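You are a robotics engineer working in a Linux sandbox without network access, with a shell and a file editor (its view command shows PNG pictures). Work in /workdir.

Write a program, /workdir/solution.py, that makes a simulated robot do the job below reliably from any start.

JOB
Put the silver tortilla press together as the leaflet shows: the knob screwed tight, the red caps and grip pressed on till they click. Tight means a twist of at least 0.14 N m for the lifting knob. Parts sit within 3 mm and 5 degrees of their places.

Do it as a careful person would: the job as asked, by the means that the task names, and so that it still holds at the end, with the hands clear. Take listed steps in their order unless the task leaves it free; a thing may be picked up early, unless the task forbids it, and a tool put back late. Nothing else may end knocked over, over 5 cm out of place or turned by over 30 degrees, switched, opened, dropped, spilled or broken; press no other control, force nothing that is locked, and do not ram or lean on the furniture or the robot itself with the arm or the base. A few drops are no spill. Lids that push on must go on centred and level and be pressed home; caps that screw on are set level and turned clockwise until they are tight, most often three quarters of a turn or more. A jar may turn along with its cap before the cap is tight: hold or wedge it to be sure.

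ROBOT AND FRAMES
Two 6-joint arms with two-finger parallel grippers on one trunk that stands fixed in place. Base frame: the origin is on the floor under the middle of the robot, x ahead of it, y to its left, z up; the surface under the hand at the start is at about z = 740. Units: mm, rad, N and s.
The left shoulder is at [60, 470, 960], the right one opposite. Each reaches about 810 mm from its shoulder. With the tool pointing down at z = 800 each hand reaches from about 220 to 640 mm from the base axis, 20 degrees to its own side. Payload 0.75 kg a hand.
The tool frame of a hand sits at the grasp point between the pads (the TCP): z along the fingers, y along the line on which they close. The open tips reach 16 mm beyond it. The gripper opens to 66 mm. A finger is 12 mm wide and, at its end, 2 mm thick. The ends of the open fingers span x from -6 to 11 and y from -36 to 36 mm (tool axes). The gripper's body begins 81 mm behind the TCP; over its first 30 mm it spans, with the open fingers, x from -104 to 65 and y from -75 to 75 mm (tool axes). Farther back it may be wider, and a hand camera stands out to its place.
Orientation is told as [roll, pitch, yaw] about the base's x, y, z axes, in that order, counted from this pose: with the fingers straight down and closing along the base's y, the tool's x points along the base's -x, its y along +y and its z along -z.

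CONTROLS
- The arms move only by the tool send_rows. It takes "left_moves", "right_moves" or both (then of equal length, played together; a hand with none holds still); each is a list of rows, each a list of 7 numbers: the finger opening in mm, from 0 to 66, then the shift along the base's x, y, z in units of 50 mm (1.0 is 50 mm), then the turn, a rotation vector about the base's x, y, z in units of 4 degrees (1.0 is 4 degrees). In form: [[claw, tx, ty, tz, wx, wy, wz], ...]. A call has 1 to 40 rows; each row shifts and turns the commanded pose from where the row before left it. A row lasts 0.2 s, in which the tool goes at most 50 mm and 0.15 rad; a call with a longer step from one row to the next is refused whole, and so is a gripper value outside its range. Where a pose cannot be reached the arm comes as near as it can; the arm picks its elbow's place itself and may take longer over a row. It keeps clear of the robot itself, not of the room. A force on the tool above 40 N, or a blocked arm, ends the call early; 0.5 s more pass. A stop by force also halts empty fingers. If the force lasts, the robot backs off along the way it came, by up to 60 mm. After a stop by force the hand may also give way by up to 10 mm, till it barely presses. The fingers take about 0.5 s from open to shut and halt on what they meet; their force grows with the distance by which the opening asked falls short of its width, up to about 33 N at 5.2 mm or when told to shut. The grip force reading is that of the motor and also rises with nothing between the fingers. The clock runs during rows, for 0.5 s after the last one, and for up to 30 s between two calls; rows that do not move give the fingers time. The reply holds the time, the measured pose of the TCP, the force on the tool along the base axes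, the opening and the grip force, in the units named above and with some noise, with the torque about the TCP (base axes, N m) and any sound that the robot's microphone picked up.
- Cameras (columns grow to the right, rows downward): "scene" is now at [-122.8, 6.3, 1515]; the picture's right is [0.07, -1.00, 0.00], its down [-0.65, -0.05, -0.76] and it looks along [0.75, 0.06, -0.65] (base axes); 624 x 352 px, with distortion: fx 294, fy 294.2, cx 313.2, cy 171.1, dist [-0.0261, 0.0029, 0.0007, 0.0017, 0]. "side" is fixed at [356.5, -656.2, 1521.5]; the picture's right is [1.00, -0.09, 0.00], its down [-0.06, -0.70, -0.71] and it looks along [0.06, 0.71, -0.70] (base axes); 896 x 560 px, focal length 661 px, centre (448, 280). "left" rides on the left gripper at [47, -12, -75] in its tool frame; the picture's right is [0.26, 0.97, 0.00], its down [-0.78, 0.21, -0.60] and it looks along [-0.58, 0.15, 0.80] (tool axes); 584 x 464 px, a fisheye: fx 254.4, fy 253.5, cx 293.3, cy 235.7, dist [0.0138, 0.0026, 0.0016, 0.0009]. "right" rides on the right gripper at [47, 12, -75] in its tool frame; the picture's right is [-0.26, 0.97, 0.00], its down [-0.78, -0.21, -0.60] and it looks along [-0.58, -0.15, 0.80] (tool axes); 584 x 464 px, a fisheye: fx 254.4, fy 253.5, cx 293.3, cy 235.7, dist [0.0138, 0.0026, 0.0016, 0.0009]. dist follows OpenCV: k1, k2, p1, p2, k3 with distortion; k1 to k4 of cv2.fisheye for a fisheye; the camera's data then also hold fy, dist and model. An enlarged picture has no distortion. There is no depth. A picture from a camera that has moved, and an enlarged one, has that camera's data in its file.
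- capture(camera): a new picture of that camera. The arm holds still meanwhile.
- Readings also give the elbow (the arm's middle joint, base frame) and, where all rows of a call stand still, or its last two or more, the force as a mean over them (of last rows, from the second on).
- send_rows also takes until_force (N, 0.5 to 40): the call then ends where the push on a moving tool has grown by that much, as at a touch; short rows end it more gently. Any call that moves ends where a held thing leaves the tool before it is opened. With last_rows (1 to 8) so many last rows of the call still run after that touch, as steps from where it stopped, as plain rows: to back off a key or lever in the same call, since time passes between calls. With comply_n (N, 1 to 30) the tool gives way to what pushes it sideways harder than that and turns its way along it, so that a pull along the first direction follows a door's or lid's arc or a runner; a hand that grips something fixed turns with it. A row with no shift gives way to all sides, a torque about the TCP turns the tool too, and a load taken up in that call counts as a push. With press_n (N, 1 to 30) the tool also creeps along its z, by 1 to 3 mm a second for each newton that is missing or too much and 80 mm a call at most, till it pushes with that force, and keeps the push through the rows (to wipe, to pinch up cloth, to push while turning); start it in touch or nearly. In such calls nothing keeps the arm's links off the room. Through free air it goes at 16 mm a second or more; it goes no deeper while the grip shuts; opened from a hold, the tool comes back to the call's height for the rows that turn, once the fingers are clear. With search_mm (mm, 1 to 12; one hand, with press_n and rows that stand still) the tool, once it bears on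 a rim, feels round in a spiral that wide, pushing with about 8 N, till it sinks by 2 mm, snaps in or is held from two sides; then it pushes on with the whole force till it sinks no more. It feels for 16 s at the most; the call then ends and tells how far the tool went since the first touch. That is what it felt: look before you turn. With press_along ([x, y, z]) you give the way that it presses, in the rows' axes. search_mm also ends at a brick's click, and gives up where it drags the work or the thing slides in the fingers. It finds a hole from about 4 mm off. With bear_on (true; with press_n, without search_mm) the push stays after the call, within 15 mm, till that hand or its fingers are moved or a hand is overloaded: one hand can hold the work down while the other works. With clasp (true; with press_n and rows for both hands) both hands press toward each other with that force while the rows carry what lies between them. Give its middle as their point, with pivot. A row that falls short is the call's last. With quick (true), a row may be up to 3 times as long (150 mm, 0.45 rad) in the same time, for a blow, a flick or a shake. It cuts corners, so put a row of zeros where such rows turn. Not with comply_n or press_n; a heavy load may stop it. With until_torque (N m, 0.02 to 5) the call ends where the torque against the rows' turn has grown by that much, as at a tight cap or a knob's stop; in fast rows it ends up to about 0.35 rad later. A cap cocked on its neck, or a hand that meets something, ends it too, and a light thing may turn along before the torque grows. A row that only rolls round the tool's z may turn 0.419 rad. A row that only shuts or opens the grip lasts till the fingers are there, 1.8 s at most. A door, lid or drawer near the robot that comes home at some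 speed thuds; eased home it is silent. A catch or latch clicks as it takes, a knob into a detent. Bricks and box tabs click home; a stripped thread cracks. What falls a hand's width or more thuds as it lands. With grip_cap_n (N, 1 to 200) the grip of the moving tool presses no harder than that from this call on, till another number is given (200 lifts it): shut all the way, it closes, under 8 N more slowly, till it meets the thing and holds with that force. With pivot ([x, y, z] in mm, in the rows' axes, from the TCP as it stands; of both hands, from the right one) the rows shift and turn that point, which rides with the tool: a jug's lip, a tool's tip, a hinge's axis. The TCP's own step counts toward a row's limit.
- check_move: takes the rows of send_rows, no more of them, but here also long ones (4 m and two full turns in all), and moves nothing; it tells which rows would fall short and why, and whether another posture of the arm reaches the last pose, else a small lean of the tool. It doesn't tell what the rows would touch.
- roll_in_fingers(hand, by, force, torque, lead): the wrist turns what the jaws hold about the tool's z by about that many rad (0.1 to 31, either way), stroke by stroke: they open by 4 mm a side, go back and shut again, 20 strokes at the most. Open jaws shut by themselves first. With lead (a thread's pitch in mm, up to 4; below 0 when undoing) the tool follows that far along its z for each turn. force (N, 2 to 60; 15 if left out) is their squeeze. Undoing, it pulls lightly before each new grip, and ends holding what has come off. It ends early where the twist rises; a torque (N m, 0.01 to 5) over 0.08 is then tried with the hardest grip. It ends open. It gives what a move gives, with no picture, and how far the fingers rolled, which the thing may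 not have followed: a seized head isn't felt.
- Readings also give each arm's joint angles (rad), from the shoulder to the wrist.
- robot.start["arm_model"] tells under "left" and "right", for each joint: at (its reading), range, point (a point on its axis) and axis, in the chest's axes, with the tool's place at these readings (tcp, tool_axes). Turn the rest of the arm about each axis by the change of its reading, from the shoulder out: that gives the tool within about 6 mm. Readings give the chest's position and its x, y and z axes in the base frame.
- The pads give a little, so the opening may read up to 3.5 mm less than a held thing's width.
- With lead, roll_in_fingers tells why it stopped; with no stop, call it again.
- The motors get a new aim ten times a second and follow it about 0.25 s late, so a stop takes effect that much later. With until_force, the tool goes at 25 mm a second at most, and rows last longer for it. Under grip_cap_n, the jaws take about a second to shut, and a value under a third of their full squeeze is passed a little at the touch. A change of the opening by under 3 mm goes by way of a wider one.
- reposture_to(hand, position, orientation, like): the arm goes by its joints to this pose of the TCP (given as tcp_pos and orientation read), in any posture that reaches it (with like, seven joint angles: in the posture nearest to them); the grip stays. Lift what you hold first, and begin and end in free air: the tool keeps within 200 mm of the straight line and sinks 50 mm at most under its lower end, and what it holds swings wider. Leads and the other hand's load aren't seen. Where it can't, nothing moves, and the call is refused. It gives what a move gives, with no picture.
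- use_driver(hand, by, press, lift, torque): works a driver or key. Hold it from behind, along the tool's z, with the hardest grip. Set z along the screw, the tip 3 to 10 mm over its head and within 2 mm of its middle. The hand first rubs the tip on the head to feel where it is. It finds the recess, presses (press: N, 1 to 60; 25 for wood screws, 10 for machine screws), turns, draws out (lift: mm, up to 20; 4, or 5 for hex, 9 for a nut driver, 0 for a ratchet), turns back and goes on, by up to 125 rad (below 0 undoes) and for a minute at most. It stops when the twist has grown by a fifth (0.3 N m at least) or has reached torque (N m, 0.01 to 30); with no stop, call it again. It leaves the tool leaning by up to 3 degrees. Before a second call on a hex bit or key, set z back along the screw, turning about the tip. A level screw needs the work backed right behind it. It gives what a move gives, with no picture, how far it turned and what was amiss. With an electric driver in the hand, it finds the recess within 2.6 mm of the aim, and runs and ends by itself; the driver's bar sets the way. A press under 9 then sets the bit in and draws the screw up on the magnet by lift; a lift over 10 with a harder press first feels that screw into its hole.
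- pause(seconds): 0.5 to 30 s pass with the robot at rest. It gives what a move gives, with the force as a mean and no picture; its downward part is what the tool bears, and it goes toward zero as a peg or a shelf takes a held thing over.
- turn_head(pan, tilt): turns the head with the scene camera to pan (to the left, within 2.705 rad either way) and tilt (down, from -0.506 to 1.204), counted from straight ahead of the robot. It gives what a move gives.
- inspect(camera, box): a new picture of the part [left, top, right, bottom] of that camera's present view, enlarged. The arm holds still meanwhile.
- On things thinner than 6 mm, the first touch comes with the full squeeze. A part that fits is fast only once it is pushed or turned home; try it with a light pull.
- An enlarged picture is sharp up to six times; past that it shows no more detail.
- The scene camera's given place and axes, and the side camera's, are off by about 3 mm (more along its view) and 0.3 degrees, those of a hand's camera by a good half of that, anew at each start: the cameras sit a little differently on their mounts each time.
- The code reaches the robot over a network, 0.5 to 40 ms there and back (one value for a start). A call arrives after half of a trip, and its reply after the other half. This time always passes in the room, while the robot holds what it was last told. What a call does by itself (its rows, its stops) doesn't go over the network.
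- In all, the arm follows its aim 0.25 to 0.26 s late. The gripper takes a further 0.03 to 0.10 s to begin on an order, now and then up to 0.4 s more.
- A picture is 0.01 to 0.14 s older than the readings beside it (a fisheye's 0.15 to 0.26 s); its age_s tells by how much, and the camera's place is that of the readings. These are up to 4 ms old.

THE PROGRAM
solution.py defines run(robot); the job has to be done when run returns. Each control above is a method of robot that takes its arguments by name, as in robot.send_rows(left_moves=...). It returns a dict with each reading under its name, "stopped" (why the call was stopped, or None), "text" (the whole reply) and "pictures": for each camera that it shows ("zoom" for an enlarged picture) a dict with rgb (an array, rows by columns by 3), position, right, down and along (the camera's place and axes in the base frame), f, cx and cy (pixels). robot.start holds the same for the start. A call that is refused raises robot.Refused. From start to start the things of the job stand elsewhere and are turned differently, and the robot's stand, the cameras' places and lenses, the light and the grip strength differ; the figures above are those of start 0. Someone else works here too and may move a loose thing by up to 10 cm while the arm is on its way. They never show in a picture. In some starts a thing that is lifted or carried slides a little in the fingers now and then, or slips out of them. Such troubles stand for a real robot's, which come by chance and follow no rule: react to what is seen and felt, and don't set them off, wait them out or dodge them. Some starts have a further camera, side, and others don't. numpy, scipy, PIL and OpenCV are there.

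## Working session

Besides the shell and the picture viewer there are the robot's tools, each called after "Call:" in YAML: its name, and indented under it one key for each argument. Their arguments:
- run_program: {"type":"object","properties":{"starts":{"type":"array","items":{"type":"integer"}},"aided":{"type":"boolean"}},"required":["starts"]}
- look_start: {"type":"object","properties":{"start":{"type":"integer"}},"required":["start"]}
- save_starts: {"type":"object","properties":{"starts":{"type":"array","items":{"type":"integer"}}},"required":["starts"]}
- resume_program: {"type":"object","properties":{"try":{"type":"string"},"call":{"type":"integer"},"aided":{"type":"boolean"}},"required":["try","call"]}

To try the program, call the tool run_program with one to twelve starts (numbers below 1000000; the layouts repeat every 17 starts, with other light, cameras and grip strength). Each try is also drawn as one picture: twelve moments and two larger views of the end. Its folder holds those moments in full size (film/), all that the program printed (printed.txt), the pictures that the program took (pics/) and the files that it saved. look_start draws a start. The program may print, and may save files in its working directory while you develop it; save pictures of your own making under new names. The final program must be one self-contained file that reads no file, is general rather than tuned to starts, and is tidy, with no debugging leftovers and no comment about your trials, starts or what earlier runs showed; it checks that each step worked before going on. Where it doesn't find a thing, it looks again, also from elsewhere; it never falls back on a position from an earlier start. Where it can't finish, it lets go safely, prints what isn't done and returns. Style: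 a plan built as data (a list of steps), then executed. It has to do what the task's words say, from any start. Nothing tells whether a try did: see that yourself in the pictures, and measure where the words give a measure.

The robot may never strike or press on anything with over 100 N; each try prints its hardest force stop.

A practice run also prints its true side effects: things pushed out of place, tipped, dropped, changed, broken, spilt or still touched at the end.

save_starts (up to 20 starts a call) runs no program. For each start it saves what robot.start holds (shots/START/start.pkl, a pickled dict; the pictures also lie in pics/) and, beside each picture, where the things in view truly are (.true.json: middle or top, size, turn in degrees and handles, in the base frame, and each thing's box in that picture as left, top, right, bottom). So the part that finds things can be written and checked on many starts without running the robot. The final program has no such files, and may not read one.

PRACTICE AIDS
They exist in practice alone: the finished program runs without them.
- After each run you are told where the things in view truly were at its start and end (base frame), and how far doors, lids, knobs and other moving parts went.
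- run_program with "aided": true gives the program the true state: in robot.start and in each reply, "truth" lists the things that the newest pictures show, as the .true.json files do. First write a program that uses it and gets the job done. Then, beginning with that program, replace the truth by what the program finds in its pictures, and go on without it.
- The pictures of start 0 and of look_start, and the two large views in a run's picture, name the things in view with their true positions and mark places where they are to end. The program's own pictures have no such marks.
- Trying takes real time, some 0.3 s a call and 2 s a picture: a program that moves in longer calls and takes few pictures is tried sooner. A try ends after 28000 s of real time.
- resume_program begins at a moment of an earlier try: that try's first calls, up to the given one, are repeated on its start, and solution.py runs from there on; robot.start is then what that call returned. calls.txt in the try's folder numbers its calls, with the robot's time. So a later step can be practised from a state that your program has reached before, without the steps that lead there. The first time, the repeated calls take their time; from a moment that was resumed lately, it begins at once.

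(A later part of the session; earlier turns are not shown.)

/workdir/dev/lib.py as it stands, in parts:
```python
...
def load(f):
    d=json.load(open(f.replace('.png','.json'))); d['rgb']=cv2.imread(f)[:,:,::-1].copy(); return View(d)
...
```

View /workdir/start0/pics/000_side.png

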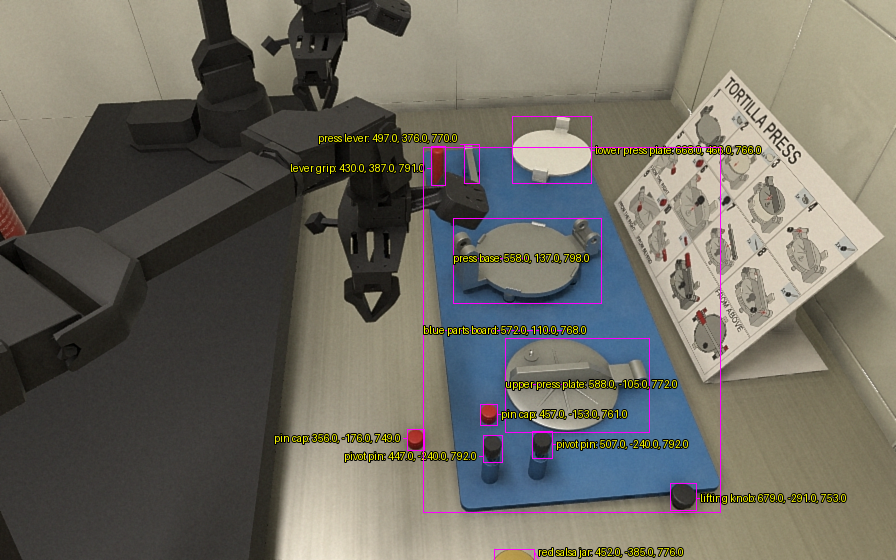

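```bash
cd /workdir/old/dev; for f in e13 e16 e21 e24 e25 e28 e29; do echo "#### $f"; cat $f.py; done
```

```text
#### e13
import time
def main(robot):
    room,L,R,P=restore(robot,STATE); base=P['base'][0]; t=P['upper'][0]; h=R
    goal=lambda dz: base.world@pose(None,(0,0,dz))@SEAT[t.name]
    t0=time.process_time(); look([L,R],[t,base],25,'close',still=P['lower']); print('err',six(inv(goal(0))@t.world),time.process_time()-t0)
    for dz in (28,25):
        h.slide(aim(h,goal(dz)),5,within=0.6)
        look([L,R],[t,base],3,'down',still=P['lower']); print('err',six(inv(goal(0))@t.world))
    h.slide(aim(h,goal(25)),5,within=0.6)
    h.slide(aim(h,goal(12)),3,touching=True); st(h,'half')
    look([L,R],[t,base],4,'down',still=P['lower']); print('err',six(inv(goal(0))@t.world))
    h.slide(aim(h,goal(-8)),3,touching=True); st(h,'down')
    look([L,R],[t,base],4,'down',still=P['lower']); print('err',six(inv(goal(0))@t.world))
    release(h,base); look([L,R],[t,base],3,'after',spread={t:(3,.03)}); print('upper',six(t.T)); h.go(h.home); L.go(L.home)
    save_state(room,L,R)
#### e16
def axle(base,low=True): return base.world@pose(rot(Y*-np.pi/2),(0,FORK,HINGE_Z) if low else (0,-FORK,PIVOT_Z))
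def main(robot):
    room,L,R,P=restore(robot,STATE); base=P['base'][0]; t=P['pin'][0]
    goal=lambda d: axle(base)@pose(None,(0,0,24.2-60+d))
    h,S=fetch([L,R],t,goal(0),axle(base)[:3,2]*75)
    e=lambda: six(inv(goal(0)@S)@t.world).round(1)
    h.go(h.posture(aim(h,goal(78)@S))); look([h],[t,base],15,'over',still=P['lower']+P['upper']); print(e())
    h.slide(aim(h,goal(64)@S),5,within=0.8,point=t.T[:3,3]); look([h],[t,base],3,'near',still=P['lower']+P['upper']); print(e())
    print(six(S)); save_state(room,L,R)
#### e21
def main(robot):
    room,L,R,P=restore(robot,STATE); base=P['base'][0]; pin=P['pin'][0]; up=P['upper'][0]; h=R; t=R.held
    goal=lambda d: axle(base)@pose(rot(X*np.pi),(0,0,-24.5-d)); S=np.eye(4)
    e=lambda: six(inv(goal(0)@S)@t.world).round(1)
    h.slide(aim(h,goal(14)@S),5,within=0.8,point=t.T[:3,3])
    h.slide(aim(h,goal(1)@S),2,touching=True); print(e(),h.force,said(h))
    a=goal(0)[:3,2]; l0=L.now[:3,3]
    for f in range(3,31,3):
        r=squeeze(R,L,a,f); print(f,e()[:3],'L',(L.now[:3,3]-l0).round(1),'F',round(L.force@a,1),round(R.force@a,1),r['stopped'] or '',said(h))
        if r['stopped'] or 'snap' in r['text']: print({k:v for k,v in r.items() if 'snap' in str(v) and k!='text'}); break
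    squeeze(R,L,a,0)
    L.grip(36); release(R,base); L.slide(back(L.now,45)); look([L,R],[t,base],4,'in',still=P['lower']+[up]); print('   ',e())
    t.attach(base,inv(base.world)@goal(0)); L.go(L.home); R.go(R.home)
    save_state(room,L,R)
    t=P['knob'][0]; KINDS['knob'].only=[0]
    goal=lambda d: up.world@pose(None,STUD+Z*d)
    h,S=fetch([L,R],t,goal(0),Z*25)
    e=lambda: six(inv(goal(0)@S)@t.world).round(1)
    h.go(h.posture(aim(h,goal(30)@S))); look([h],[t,base],20,'over',still=P['lower']+[up]); print(e())
    h.slide(aim(h,goal(17)@S),5,within=0.8,point=t.T[:3,3]); look([h],[t,base],3,'near',still=P['lower']+[up]); print(e(),six(S))
    save_state(room,L,R)
#### e24
def main(robot):
    room,L,R,P=restore(robot,STATE); base=P['base'][0]; up=P['upper'][0]
    t=P['knob'][0]; h=L; S=turn(-105)
    goal=lambda d: up.world@pose(None,STUD+Z*d)
    e=lambda: six(inv(goal(0))@t.world).round(1)
    h.slide(aim(h,goal(14)@S),5,within=0.8,point=t.T[:3,3])
    h.slide(aim(h,goal(3.5)@S),2,touching=True); print(e(),h.force,said(h),h.q)
    sg=h.chain.sign
    def roll(to,**o):
        n=int(abs(to-h.aim[5])/0.14)+1; aims=[np.r_[h.aim[:5],v] for v in np.linspace(h.aim[5],to,n+1)[1:]]
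        r=h.send(h.rows(aims),**o); h.aim=aims[-1]
        if r['stopped']: h.rest()
        return r['stopped']
    h.grip(0,grip_cap_n=15)
    for k in range(6):
        while sg*h.aim[5]<2.59:
            s=roll(sg*min(2.6,sg*h.aim[5]+1.75),until_torque=0.15); print(k,round(h.q[5],2),e()[:3],'M',round(h.torque@h.now[:3,2],3),h.force,h.width,s or '',said(h))
            if s: break
        look([h],[t,up],4,'on',still=P['lower']+[base],spread={t:(2,2,3,.02,.02,.02),up:(3,.03)}); print(e())
        if s: break
        h.grip(40); roll(-2.6*sg); h.grip(0)
    for k in range(6):
        s=roll(h.aim[5]+sg*0.04); print(round(h.q[5],3),'M',round(h.torque@h.now[:3,2],3),said(h))
        if abs(h.torque@h.now[:3,2])>0.24: break
    release(h,up); look([h],[t,up],8,'on',still=P['lower']+[base],spread={t:(3,.03),up:(3,.03)}); print(six(t.T),six(up.T))
    h.grip(40,grip_cap_n=200); h.go(h.home); save_state(room,L,R)
#### e25
def main(robot):
    room,L,R,P=restore(robot,STATE); base=P['base'][0]; up=P['upper'][0]
    t=P['knob'][0]; h=L; sg=h.chain.sign; t.T=pose(None,STUD+Z); h.tool.T=np.eye(4)
    def roll(to,step=0.14,**o):
        n=int(abs(to-h.aim[5])/step)+1; aims=[np.r_[h.aim[:5],v] for v in np.linspace(h.aim[5],to,n+1)[1:]]
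        r=h.send(h.rows(aims),**o); h.aim=aims[-1]
        if r['stopped']: h.rest()
        return r['stopped']
    h.claw=46; G=KINDS['knob'].grasps[0]
    q=h.posture(back(t.world@G,15)); q[5]=0.54*sg; h.go(q); Ps=[]
    for r in (0.54,-2.6):
        roll(r*sg); look([h],[up],15,'c',still=P['lower']+[base,t],spread={up:(2,2,.3,.005,.005,.02)}); Ps.append(h.T@inv(h.now)@t.world); print(six(Ps[-1]),six(h.tool.T))
    p=np.mean([apply(T,Z*22.5) for T in Ps],0); a=unit(Ps[0][:3,2]+Ps[1][:3,2])
    T=pose(tool_frame(-a,h.T[:3,1]),p+a*11); h.tool.T=np.eye(4); h.slide(T,5,within=0.6,point=Z*11)
    h.grip(0,grip_cap_n=15)
    for k in range(3):
        while sg*h.aim[5]<2.59:
            s=roll(sg*min(2.6,sg*h.aim[5]+1.05),until_torque=0.12); print(k,round(h.q[5],2),(h.T[:3,3]-T[:3,3]).round(1),'M',round(h.torque@h.now[:3,2],3),h.force,h.width,s or '',said(h))
            if s: break
        if s: break
        h.grip(40); roll(-2.6*sg); h.grip(0)
    for k in range(12):
        s=roll(h.aim[5]+sg*0.03); print(round(h.q[5],3),round(h.aim[5],3),'M',round(h.torque@h.now[:3,2],3),said(h))
        if abs(h.torque@h.now[:3,2])>0.24: break
    h.grip(44); h.slide(back(h.now,45)); look([h],[t,up],12,'on',still=P['lower']+[base],spread={t:(3,.03),up:(3,.03)}); print(six(t.T),six(up.T))
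    h.grip(40,grip_cap_n=200); h.go(h.home); save_state(room,L,R)
#### e28
def main(robot):
    global VERB; VERB=0
    room,L,R,P=restore(robot,STATE); base=P['base'][0]; up=P['upper'][0]; t=P['lever'][0]; h=L
    e=lambda: six(inv(base.world@SEAT['lever'])@t.world).round(1)
    pt=lambda: t.T[:3,3]
    see=lambda r=4: look([h],[t,base],r,'',still=P['lower']+[up])
    for s,ox,oz in ((1,0,0),(-1,0,0),(1,1.5,2),(-1,-1.5,2),(1,-1.5,-2),(-1,1.5,-2)):
        goal=lambda dx,dz,roll: base.world@SEAT['lever']@pose(rot(Y*np.radians(-roll*s)),(dx*s+ox,0,dz+oz))
        h.slide(aim(h,goal(4,34,7)),5,within=1.5,point=pt()); see(6)
        h.slide(aim(h,goal(4,29,7)),5,within=0.8,point=pt()); print('--',s,ox,oz,e())
        h.slide(aim(h,goal(4,21,7)),2.5,touching=True)
        h.slide(aim(h,goal(-6,17,7)),2,touching=True); a=e()[:3]
        h.slide(aim(h,goal(-4,12,5)),2,touching=True); b=e()[:3]; f=h.force; see(); print(a,b,f,e())
        if e()[2]<20:
            h.slide(aim(h,goal(0,5,0)),2.5,touching=True);  h.slide(aim(h,goal(0,-3-oz,0)),2.5,touching=True); see(); print('   in',e(),h.force)
            if (s,ox)==(-1,1.5): break
        h.slide(aim(h,goal(0,33,0)),4,touching=True)
    release(h,base); look([h],[t,base],12,'after',spread={t:(3,.03)},still=P['lower']+[up]); print(e())
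    save_state(room,L,R)
#### e29
def main(robot):
    room,L,R,P=restore(robot,STATE); base=P['base'][0]; up=P['upper'][0]; lev=P['lever'][0]; lev.T=SEAT['lever'].copy()
    t=P['pin'][1]; ax=lambda: axle(base,False); still=P['lower']+[up,lev]
    goal=lambda d: ax()@pose(None,(0,0,24.2-60+d))
    h,S=fetch([L,R],t,goal(0),ax()[:3,2]*75)
    e=lambda: six(inv(goal(0)@S)@t.world).round(1)
    h.go(h.posture(aim(h,goal(78)@S))); look([h],[t,base],15,'over',still=still); print(e())
    h.slide(aim(h,goal(65)@S),5,within=0.8,point=t.T[:3,3]); look([h],[t,base],3,'near',still=still); print(e())
    save_state(room,L,R)
    h.slide(aim(h,goal(63)@S),5,within=0.8,point=t.T[:3,3])
    for d in(50,40,25,10,-2):
        h.slide(aim(h,goal(d)@S),2.5,touching=True); print(d,e(),h.force,said(h))
    look([h],[t,base],4,'in',still=still); print('   ',e())
    release(h,base); look([h],[t,base],4,'after',spread={t:(.5,.5,3,.01,.01,.01)},still=still); print(e())
    pin=t; h.go(h.home)
    save_state(room,L,R)
    t=min(P['cap'],key=lambda t:t.world[1,3])
    goal=lambda d: ax()@pose(rot(X*np.pi),(0,0,-24.5-d))
    h,S=fetch([L,R],t,goal(0),goal(0)[:3,2]*25); o=h.other
    h.go(h.posture(aim(h,goal(28)@S)))
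    obs=room.obstacles(L.tool,R.tool,pin)
    c=[(v[0],i,v[1]) for i in range(21) if (v:=holds(o,pin,pin.world,i,[],38,obs,False))]; _,i,S2=min(c,key=lambda x:x[0]); print(i)
    take(o,pin,S2@KINDS['pin'].grasps[i]); st(o,'holds')
    look([L,R],[t,base],20,'over',still=still+[pin]); print(e())
    h.slide(aim(h,goal(16)@S),5,within=0.8,point=t.T[:3,3]); look([L,R],[t,base],3,'near',still=still+[pin]); print(e())
    h.slide(aim(h,goal(14)@S),5,within=0.8,point=t.T[:3,3])
    h.slide(aim(h,goal(1)@S),2,touching=True); print(e(),h.force,said(h))
    a=goal(0)[:3,2]
    for f in range(3,31,3):
        r=squeeze(h,o,a,f)
        if r['stopped'] or r.get('heard'): break
    print(f,e()[:3],r['stopped'],r.get('heard'))
    squeeze(h,o,a,0)
    o.grip(36); release(h,base); o.slide(back(o.now,45))
    t.attach(base,inv(base.world)@goal(0)); L.go(L.home); R.go(R.home)
    save_state(room,L,R)
```

```bash
cd /workdir; cat dev/lib.py | head -60; python3 - <<'E'
import pickle,numpy as np
np.set_printoptions(precision=0,suppress=True,linewidth=200)
for n in range(17):
    b,parts,ml,mr,e=pickle.load(open(f'dev/lay/{n}.pkl','rb'))
    s=f'{n} B{b[:2,3]}{np.degrees(np.arctan2(b[1,0],b[0,0])):.0f} '
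    for name,T in parts:
        if name=='pin': continue
        tilt=np.degrees(np.arccos(np.clip(T[2,2],-1,1))); yaw=np.degrees(np.arctan2(T[1,0],T[0,0]))
        s+=f'{name[:3]}({T[0,3]:.0f},{T[1,3]:.0f}'+(f',{yaw:.0f}' if name[:3] in('bas','upp','low','lev') else '')+(f' t{tilt:.0f}' if tilt>10 else '')+') '
    print(s)
E
```

```text
import json,glob,pickle,sys,os
for _f in os.environ.get('MODS','k_geom k_cam k_solid k_fit').split():
    exec(compile(open(f'/workdir/src/{_f}.py').read(),_f,'exec'))
def load(f):
    d=json.load(open(f.replace('.png','.json'))); d['rgb']=cv2.imread(f)[:,:,::-1].copy(); return View(d)
def zooms(run): return sorted(glob.glob(f'/workdir/runs/{run}/pics/*zoom.png'))
def truth(s):
    th={}
    for f in glob.glob(f'/workdir/shots/{s}/pics/*.true.json'):
        for t in json.load(open(f))['things']:
            if 'yaw' in t: th[(t['name'],tuple(t['centre']))]=t
    return [th[k] for k in sorted(th)]
def plane_img(v,T,o,a,b,ra,rb,s=4,grid=10):
    A,B=np.meshgrid(np.arange(ra[0],ra[1],1/s),np.arange(rb[1],rb[0],-1/s))
    P=apply(T,np.array(o)+A[...,None]*a+B[...,None]*b)
    im=v.sample(v.rgb,v.project(P))[:,:,::-1].copy()
    for x in range(int(np.ceil(ra[0]/grid))*grid,int(ra[1]),grid):
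        for y in range(int(np.ceil(rb[0]/grid))*grid,int(rb[1]),grid):
            cv2.circle(im,(int((x-ra[0])*s),int((rb[1]-y)*s)),1,(0,255,255),-1)
        if x%(2*grid)==0: cv2.putText(im,str(x),(int((x-ra[0])*s)-8,10),0,0.35,(0,255,255),1)
    for y in range(int(np.ceil(rb[0]/grid))*grid,int(rb[1]),grid):
        if y%(2*grid)==0: cv2.putText(im,str(y),(0,int((rb[1]-y)*s)+3),0,0.35,(0,255,255),1)
    return im
def save(ims,name='a',axis=0):
    if axis==0:
        W=max(i.shape[1] for i in ims); im=np.vstack([np.pad(i,((0,2),(0,W-i.shape[1]),(0,0))) for i in ims])
    else:
        H=max(i.shape[0] for i in ims); im=np.hstack([np.pad(i,((0,H-i.shape[0]),(0,2),(0,0))) for i in ims])
    cv2.imwrite(f'/workdir/pics/{name}.png',im); return im
def overlay(v,cam,bodies,blockers=(),k=1.0,crop=False,cols=((0,255,255),(0,255,0),(255,0,255),(255,255,0),(0,128,255))):
    im=cv2.resize(v.rgb[:,:,::-1],None,fx=k,fy=k,interpolation=cv2.INTER_CUBIC); al=[]
    for i,b in enumerate(bodies):
        q=visible_edges(v,cam,b,list(bodies)+list(blockers))[0]
        if len(q):
            uv=(v.pixels(q)+0.5)*k-0.5; al.append(uv)
            for u in uv: cv2.circle(im,(int(round(u[0]*16)),int(round(u[1]*16))),14,cols[i%len(cols)],-1,cv2.LINE_AA,4)
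    if crop and al:
        uv=np.vstack(al); a=np.maximum(uv.min(0)-25,0).astype(int); b=(uv.max(0)+25).astype(int); im=im[a[1]:b[1],a[0]:b[0]]
    return im
def fitparams(build,P,free,items,reaches=(2,1,0.6,0.4,0.3,0.25,0.25),sig=1.5):
    """items: list of (view,camFrame,bodyFrame[,blockers]); shared shape parameters."""
    P=dict(P); P0=dict(P)
    for reach in reaches:
        S=build(**P); Ss=[]
        for k in free:
            S2=build(**{**P,k:P[k]+1e-3}); assert S2.every.shape==S.every.shape,k
            S2.edges=S2.every[S.keep]; Ss.append(S2)
        frames=list(dict.fromkeys(f for it in items for x in it[1:3] for f in x.loose()))
        n=6*len(frames); data=[]
        for it in items:
            v,c,b=it[:3]; b.solid=S; bl=list(it[3]) if len(it)>3 else []
            m=Match(v,c,b,[b]+bl,reach)
            if not len(m.local): continue
            eye=apply(inv(b.world),c.world[:3,3]); e=S.outline(eye)
            from scipy.spatial import cKDTree
            idx=cKDTree(e[:,:3]).query(m.local)[1]
            D=np.stack([(S2.outline(eye)[idx,:3]-e[idx,:3])/1e-3 for S2 in Ss],-1); D[np.abs(D)>20]=0
            data.append((m,D))
        for _ in range(5):
            pr=np.concatenate([np.maximum(f.spread,1e-5) for f in frames]+[np.full(len(free),sig)])**-2.
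0 B[574. 107.]0 bas(560,135,-74) upp(570,-108,-90) low(671,467,65) lev(498,470,180) gri(431,387) kno(685,-296) cap(358,-180) cap(460,-157) 
1 B[564. 161.]0 bas(564,161,-90) upp(560,-53,-90) low(632,358,-175) lev(489,520,179) gri(363,168) kno(378,43) cap(379,-119) cap(535,-269) 
2 B[575. 163.]0 bas(575,163,-90) upp(623,-41,-94) low(631,468,100) lev(500,526,180) gri(629,300) kno(349,118) cap(485,-22) cap(452,-267 t180) 
3 B[634.  69.]1 bas(620,96,91) upp(633,-147,-89) low(694,337,-89) lev(555,431,-179) gri(438,271) kno(490,-229) cap(416,-180) cap(651,-336 t90) 
4 B[582. 108.]0 bas(364,202,160) upp(578,-107,-90) low(655,455,-107) lev(507,469,180) gri(430,387) kno(384,-253) cap(505,-325) cap(470,-86) 
5 B[568. 111.]0 bas(602,158,-91) upp(518,-111,-84) low(628,377,90) lev(492,471,-180) gri(328,183 t91) kno(548,-312) cap(493,-304) cap(342,-131) 
6 B[581.  61.]-1 bas(456,99,83) upp(571,-154,-92) low(648,327,-91) lev(513,425,179) gri(462,257) kno(410,-129) cap(552,-367) cap(472,-344) 
7 B[574. 263.]-0 bas(491,270,-83) upp(570,47,-90) low(641,560,170) lev(501,625,180) gri(727,293) kno(381,-27) cap(433,-172) cap(698,183) 
8 B[577. 258.]-0 bas(501,254,88) upp(623,44,177) low(640,526,90) lev(503,620,180) gri(335,106 t91) kno(660,-165) cap(376,19) cap(427,-167) 
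9 B[559. 208.]0 bas(560,208,-90) upp(554,-6,-90) low(635,504,92) lev(486,567,179) gri(356,129) kno(329,-129 t180) cap(365,-35) cap(384,-182) 
10 B[565. 157.]0 bas(565,157,-90) upp(621,-135,2) low(632,487,83) lev(490,515,180) gri(368,370) kno(470,22) cap(356,-88) cap(574,-248) 
11 B[568. 162.]0 bas(619,197,89) upp(588,-2,93) low(629,428,90) lev(493,523,180) gri(363,57) kno(423,98) cap(423,-80) cap(572,-262 t180) 
12 B[567. 110.]0 bas(433,102,-104) upp(563,-105,-90) low(610,444,99) lev(492,470,179) gri(371,318) kno(411,-167) cap(701,-299) cap(752,-263 t90) 
13 B[571. 271.]0 bas(572,271,-90) upp(568,57,-90) low(625,521,93) lev(496,627,179) gri(370,70) kno(406,272 t69) cap(659,-174) cap(445,-153) 
14 B[571.  81.]0 bas(571,80,-90) upp(565,-134,-90) low(631,367,106) lev(496,440,180) gri(415,358) kno(691,-317) cap(423,-49) cap(433,-99) 
15 B[568. 155.]0 bas(567,155,-90) upp(564,-59,-90) low(657,443,-90) lev(491,513,180) gri(374,254) kno(359,-152) cap(421,-90) cap(721,-205) 
16 B[623. 169.]0 bas(623,170,-90) upp(619,-45,-90) low(718,520,68) lev(546,529,180) gri(544,285) kno(402,68) cap(402,-140) cap(525,-238) 
```

```bash
cd /workdir; cat old/dev/e12.py; cat runs/0{2,3}*/printed.txt | grep -oE "(base|upper|lower|lever|pin|cap|knob|grip) [01]\.[0-9][0-9]" | python3 -c "
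import sys,collections,numpy as np
d=collections.defaultdict(list)
for l in sys.stdin:
    k,v=l.split(); d[k].append(float(v))
for k,v in d.items(): print(k,len(v),np.percentile(v,[0,5,15,50,85,100]).round(2))
"; ls runs | tail -30 | tr '\n' ' '; grep -h -i "left the tool\|blocked" -r runs/*/printed.txt | cut -c1-300 | head -5
```

```text
def main(robot):
    room,L,R,P=restore(robot,STATE); base=P['base'][0]; base.T[:3,3]=(344,28,746)
    t=P['lower'][0]; h,G,S=choose([L],t,base.world@SEAT['lower'],Z*55); pick(h,t,G)
    goal=lambda dz: base.world@pose(None,(0,0,dz))@SEAT[t.name]@S
    witness(R,apply(base.world,(70,0,30)),vec(0,-1,1),[aim(h,goal(d)) for d in(0,55)])
    h.go(h.posture(aim(h,goal(55)))); look([L,R],[t,base],6,'over')
    h.slide(aim(h,goal(10)),10,within=1); look([L,R],[t,base],2.5,'close'); print('err',six(inv(goal(0))@t.world))
    h.slide(aim(h,goal(7)),5,within=0.8); h.slide(aim(h,goal(-4)),3,touching=True); st(h,'down')
    release(h,base); look([L,R],[t,base],3,'after',spread={t:(3,.03)}); print('lower',six(t.T)); h.go(h.home)
    t=max(P['cap'],key=lambda t:t.world[0,3]); g=pose(None,(290,-300,740))
    h,G,S=choose([R],t,g,Z*45); pick(h,t,G); put(h,t,g,S)
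    save_state(room,L,R)
    t=P['upper'][0]; h,G,S=choose([R],t,base.world@SEAT['upper'],Z*55); k=KINDS['upper']; h.claw=40
    h.go(h.posture(back(t.world@G,50))); look([h],[t],8,'pre')
    h.slide(back(t.world@G,22),within=1.5); look([h],[t],3,'near')
    h.slide(t.world@G,10,within=1); h.grip(0); t.attach(h.tool,inv(G)); h.held=t
    h.slide(shifted(h.now,vec(-100,-10,0)),12); st(h,'dragged')
    h.slide(shifted(h.now,Z*100),12,within=4); st(h,'lifted'); look([h],[t],6,'held')
    witness(L,apply(base.world,(0,110,50)),vec(0.6,0.2,1),[aim(h,goal(d)) for d in(0,55)])
    h.go(h.posture(aim(h,goal(65)))); look([L,R],[t,base],6,'over',still=P['lower'])
    h.slide(aim(h,goal(32)),10,within=1); look([L,R],[t,base],2.5,'close',still=P['lower']); print('err',six(inv(goal(0))@t.world))
    save_state(room,L,R)
upper 36 [0.09 0.41 0.59 0.64 0.68 0.71]
base 60 [0.13 0.36 0.45 0.58 0.61 0.68]
pin 34 [0.05 0.16 0.34 0.56 0.69 0.85]
cap 18 [0.5  0.53 0.54 0.67 0.84 0.88]
knob 22 [0.03 0.04 0.11 0.6  0.78 0.87]
lever 15 [0.38 0.39 0.44 0.58 0.67 0.71]
030_start0 031_start0 032_start0 033_start0 034_start0 035_start0 036_start0 037_start19 037_start20 037_start21 037_start25 037_start26 037_start30 038_start0 038_start1 038_start2 038_start3 038_start4 038_start5 038_start6 038_start7 038_start8 039_start10 039_start11 039_start12 039_start13 039_start14 039_start15 039_start16 039_start9 SHORT stopped in row 1 (right hand): the arm was blocked; the commanded pose is now the measured one []
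SHORT stopped in row 1 (right hand): the arm was blocked; the commanded pose is now the measured one []
lifted pos [ 563.2 -104.4  789. ] F [ 1.2  0.4 -3.8] w 11.8 stopped in row 1 (right hand): the arm was blocked; the commanded pose is now the measured one 
SHORT stopped in row 5 (right hand): the arm was blocked; the commanded pose is now the measured one []
<run_path>.Trouble: the right hand was stopped on its way: stopped in row 5 (right hand): the arm was blocked; the commanded pose is now the measured one
```

```bash
cd /workdir; cat runs/032*/printed.txt | tail -32 | cut -c1-200; cat runs/033*/printed.txt | tail -25 | cut -c1-200; grep -h witness -A3 old/dev/e*.py | grep witness
```

```text
0 c 6/4/6/6 upper 0.57 [-0.6 -0.1 -0.2][-0.1 -0.  -0.7]
[309.36  73.32 787.9    5.04  -5.93 -91.52] [ 5.49 -1.88  3.13  1.7   0.77  0.99]
1 c 6/1/6/8 upper 0.59 [ 0.4 -0.4  0.1][-0.  -0.1  0.6]
[308.59  79.57 787.68   4.52  -5.93 -91.47] [ 2.07  1.23  3.26 -1.4  -0.99  0.48]
0 1.54 [0.1 1.5 1.7] M -0.012 [ 3.1  0.3 -1.6] 28.6  []
0 0.48 [ 0.3 -0.4  9.4] M -0.019 [ 1.4  1.  -3.7] 28.1  []
0 -0.54 [-0.3 -1.  12.2] M -0.056 [-2.   2.9 -4.4] 27.9  []
0 -1.56 [-1.6 -3.2 12. ] M -0.044 [-1.1 -1.1 -1.2] 27.9  []
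0 -2.57 [-1.6 -2.4  6. ] M -0.019 [ 3.1 -4.5 -4. ] 27.7  []
1 1.52 [-0.5  1.   2.4] M 0.002 [ 2.4 -0.7 -1. ] 27.7  []
1 0.48 [0.3 0.8 8.9] M -0.078 [-1.4  3.1 -5.4] 27.7  []
1 -0.55 [-0.2 -0.5 12.3] M -0.035 [ 0.2  2.5 -3.1] 27.5  []
1 -1.12 [-0.9 -1.3 12.2] M 0.083 [-1.4  2.1 -4. ] 27.1 stopped in row 6 (left hand): the torque grew by the amount asked; the commanded pose is now the measured one ['stopped in row 6 (left hand): the
-1.126 -1.145 M -0.092 []
-1.161 -1.175 M -0.088 []
-1.19 -1.205 M -0.055 []
-1.229 -1.229 M -0.013 ['stopped in row 1 (left hand): the held thing left the tool; the commanded pose is now the measured one']
-1.251 -1.259 M -0.007 []
-1.278 -1.289 M 0.002 []
-1.312 -1.319 M -0.054 []
-1.34 -1.349 M 0.016 []
-1.375 -1.379 M -0.009 []
-1.4 -1.409 M 0.017 []
-1.435 -1.439 M 0.045 []
-1.457 -1.469 M -0.021 []
2 on 8/7/3/6 knob 0.81 [0.2 1.2 0.2][-0.1 -0.1 -0. ] | upper 0.69 [-0.3 -0.2  1.7][0.4 0.5 0.3]
[-46.55 -33.49  12.37  -0.14  -0.09  -0.02] [-3.72 -0.78 33.47  0.2   0.36 -1.7 ]
STATE 475
1 c 1/5/7/5 upper 0.09 [ 1.1 -2.5  0. ][-0.  -0.   0.3]
[306.46  78.81 786.61   4.75  -5.68 -91.69] [300.8  74.5 833.4]
2.594 2.577 [ 0.4  0.5 -0.2] M -0.17 []
2.562 2.547 [ 0.5  0.5 -0.2] M -0.164 []
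2.527 2.517 [ 0.5  0.4 -0.1] M -0.165 []
2.498 2.487 [ 0.6  0.2 -0. ] M -0.111 []
2.471 2.457 [0.6 0.2 0.1] M -0.125 []
2.44 2.427 [0.6 0.1 0.1] M -0.19 []
2.407 2.397 [0.6 0.  0.2] M -0.19 []
2.382 2.367 [ 0.5 -0.1  0.4] M -0.217 []
2.351 2.337 [ 0.5 -0.2  0.4] M -0.173 []
2.321 2.307 [ 0.5 -0.4  0.5] M -0.171 []
2.293 2.277 [ 0.4 -0.4  0.4] M -0.216 []
2.265 2.247 [ 0.4 -0.5  0.4] M -0.215 []
2.232 2.217 [ 0.3 -0.6  0.4] M -0.212 []
2.211 2.187 [ 0.3 -0.7  0.5] M -0.229 []
STATE 509
lever picks llllllllllllllllllll goals l0 l1 l2 l3 l4 l5 l6 l7 l8 l9 l11 l12 l13 r0 r1 r2 r3 r4 r5 r6 r7 r11
left rest None
2 pre 7 lever 0.67 [ 1.6 -4.8 -0. ][0.7 0.4 0.8]
3 near 7 lever 0.68 [-0.5  0.   0.2][0.2 0.  0.1]
4 held 6 lever 0.58 [ 0.7  0.7 -0.8][-0.7 -0.7  0.3]
5 over 6/5/4/2 lever 0.59 [ 0.1 -1.  -0.3][ 0.3 -0.1 -1. ] | base 0.46 [ 0.5 -0.1 -0.1][ 0.  -0.4  0.7]
[ 1.8 -2.9 53.4 -3.  -0.4  0. ] [0. 0. 0. 0. 0. 0.] [  86.56   -1.42   10.12 -126.32  127.9    -1.43]
STATE 525
    witness(R,apply(base.world,(70,0,30)),vec(0,-1,1),[aim(h,goal(d)) for d in(0,55)])
    witness(L,apply(base.world,(0,110,50)),vec(0.6,0.2,1),[aim(h,goal(d)) for d in(0,55)])
    witness(R,apply(base.world,(0,110,50)),vec(0.5,-0.6,1),[aim(h,goal(d)@S) for d in(0,65)])
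    witness(L,apply(base.world,(0,110,50)),vec(0.5,0.3,1),[aim(h,goal(d)@S) for d in(0,30)])
    witness(R,apply(base.world,(70,0,30)),vec(0,-1,1),[aim(h,goal(d)) for d in(0,55)])
    witness(L,apply(base.world,(0,110,50)),vec(0.6,0.2,1),[aim(h,goal(d)) for d in(0,55)])
```

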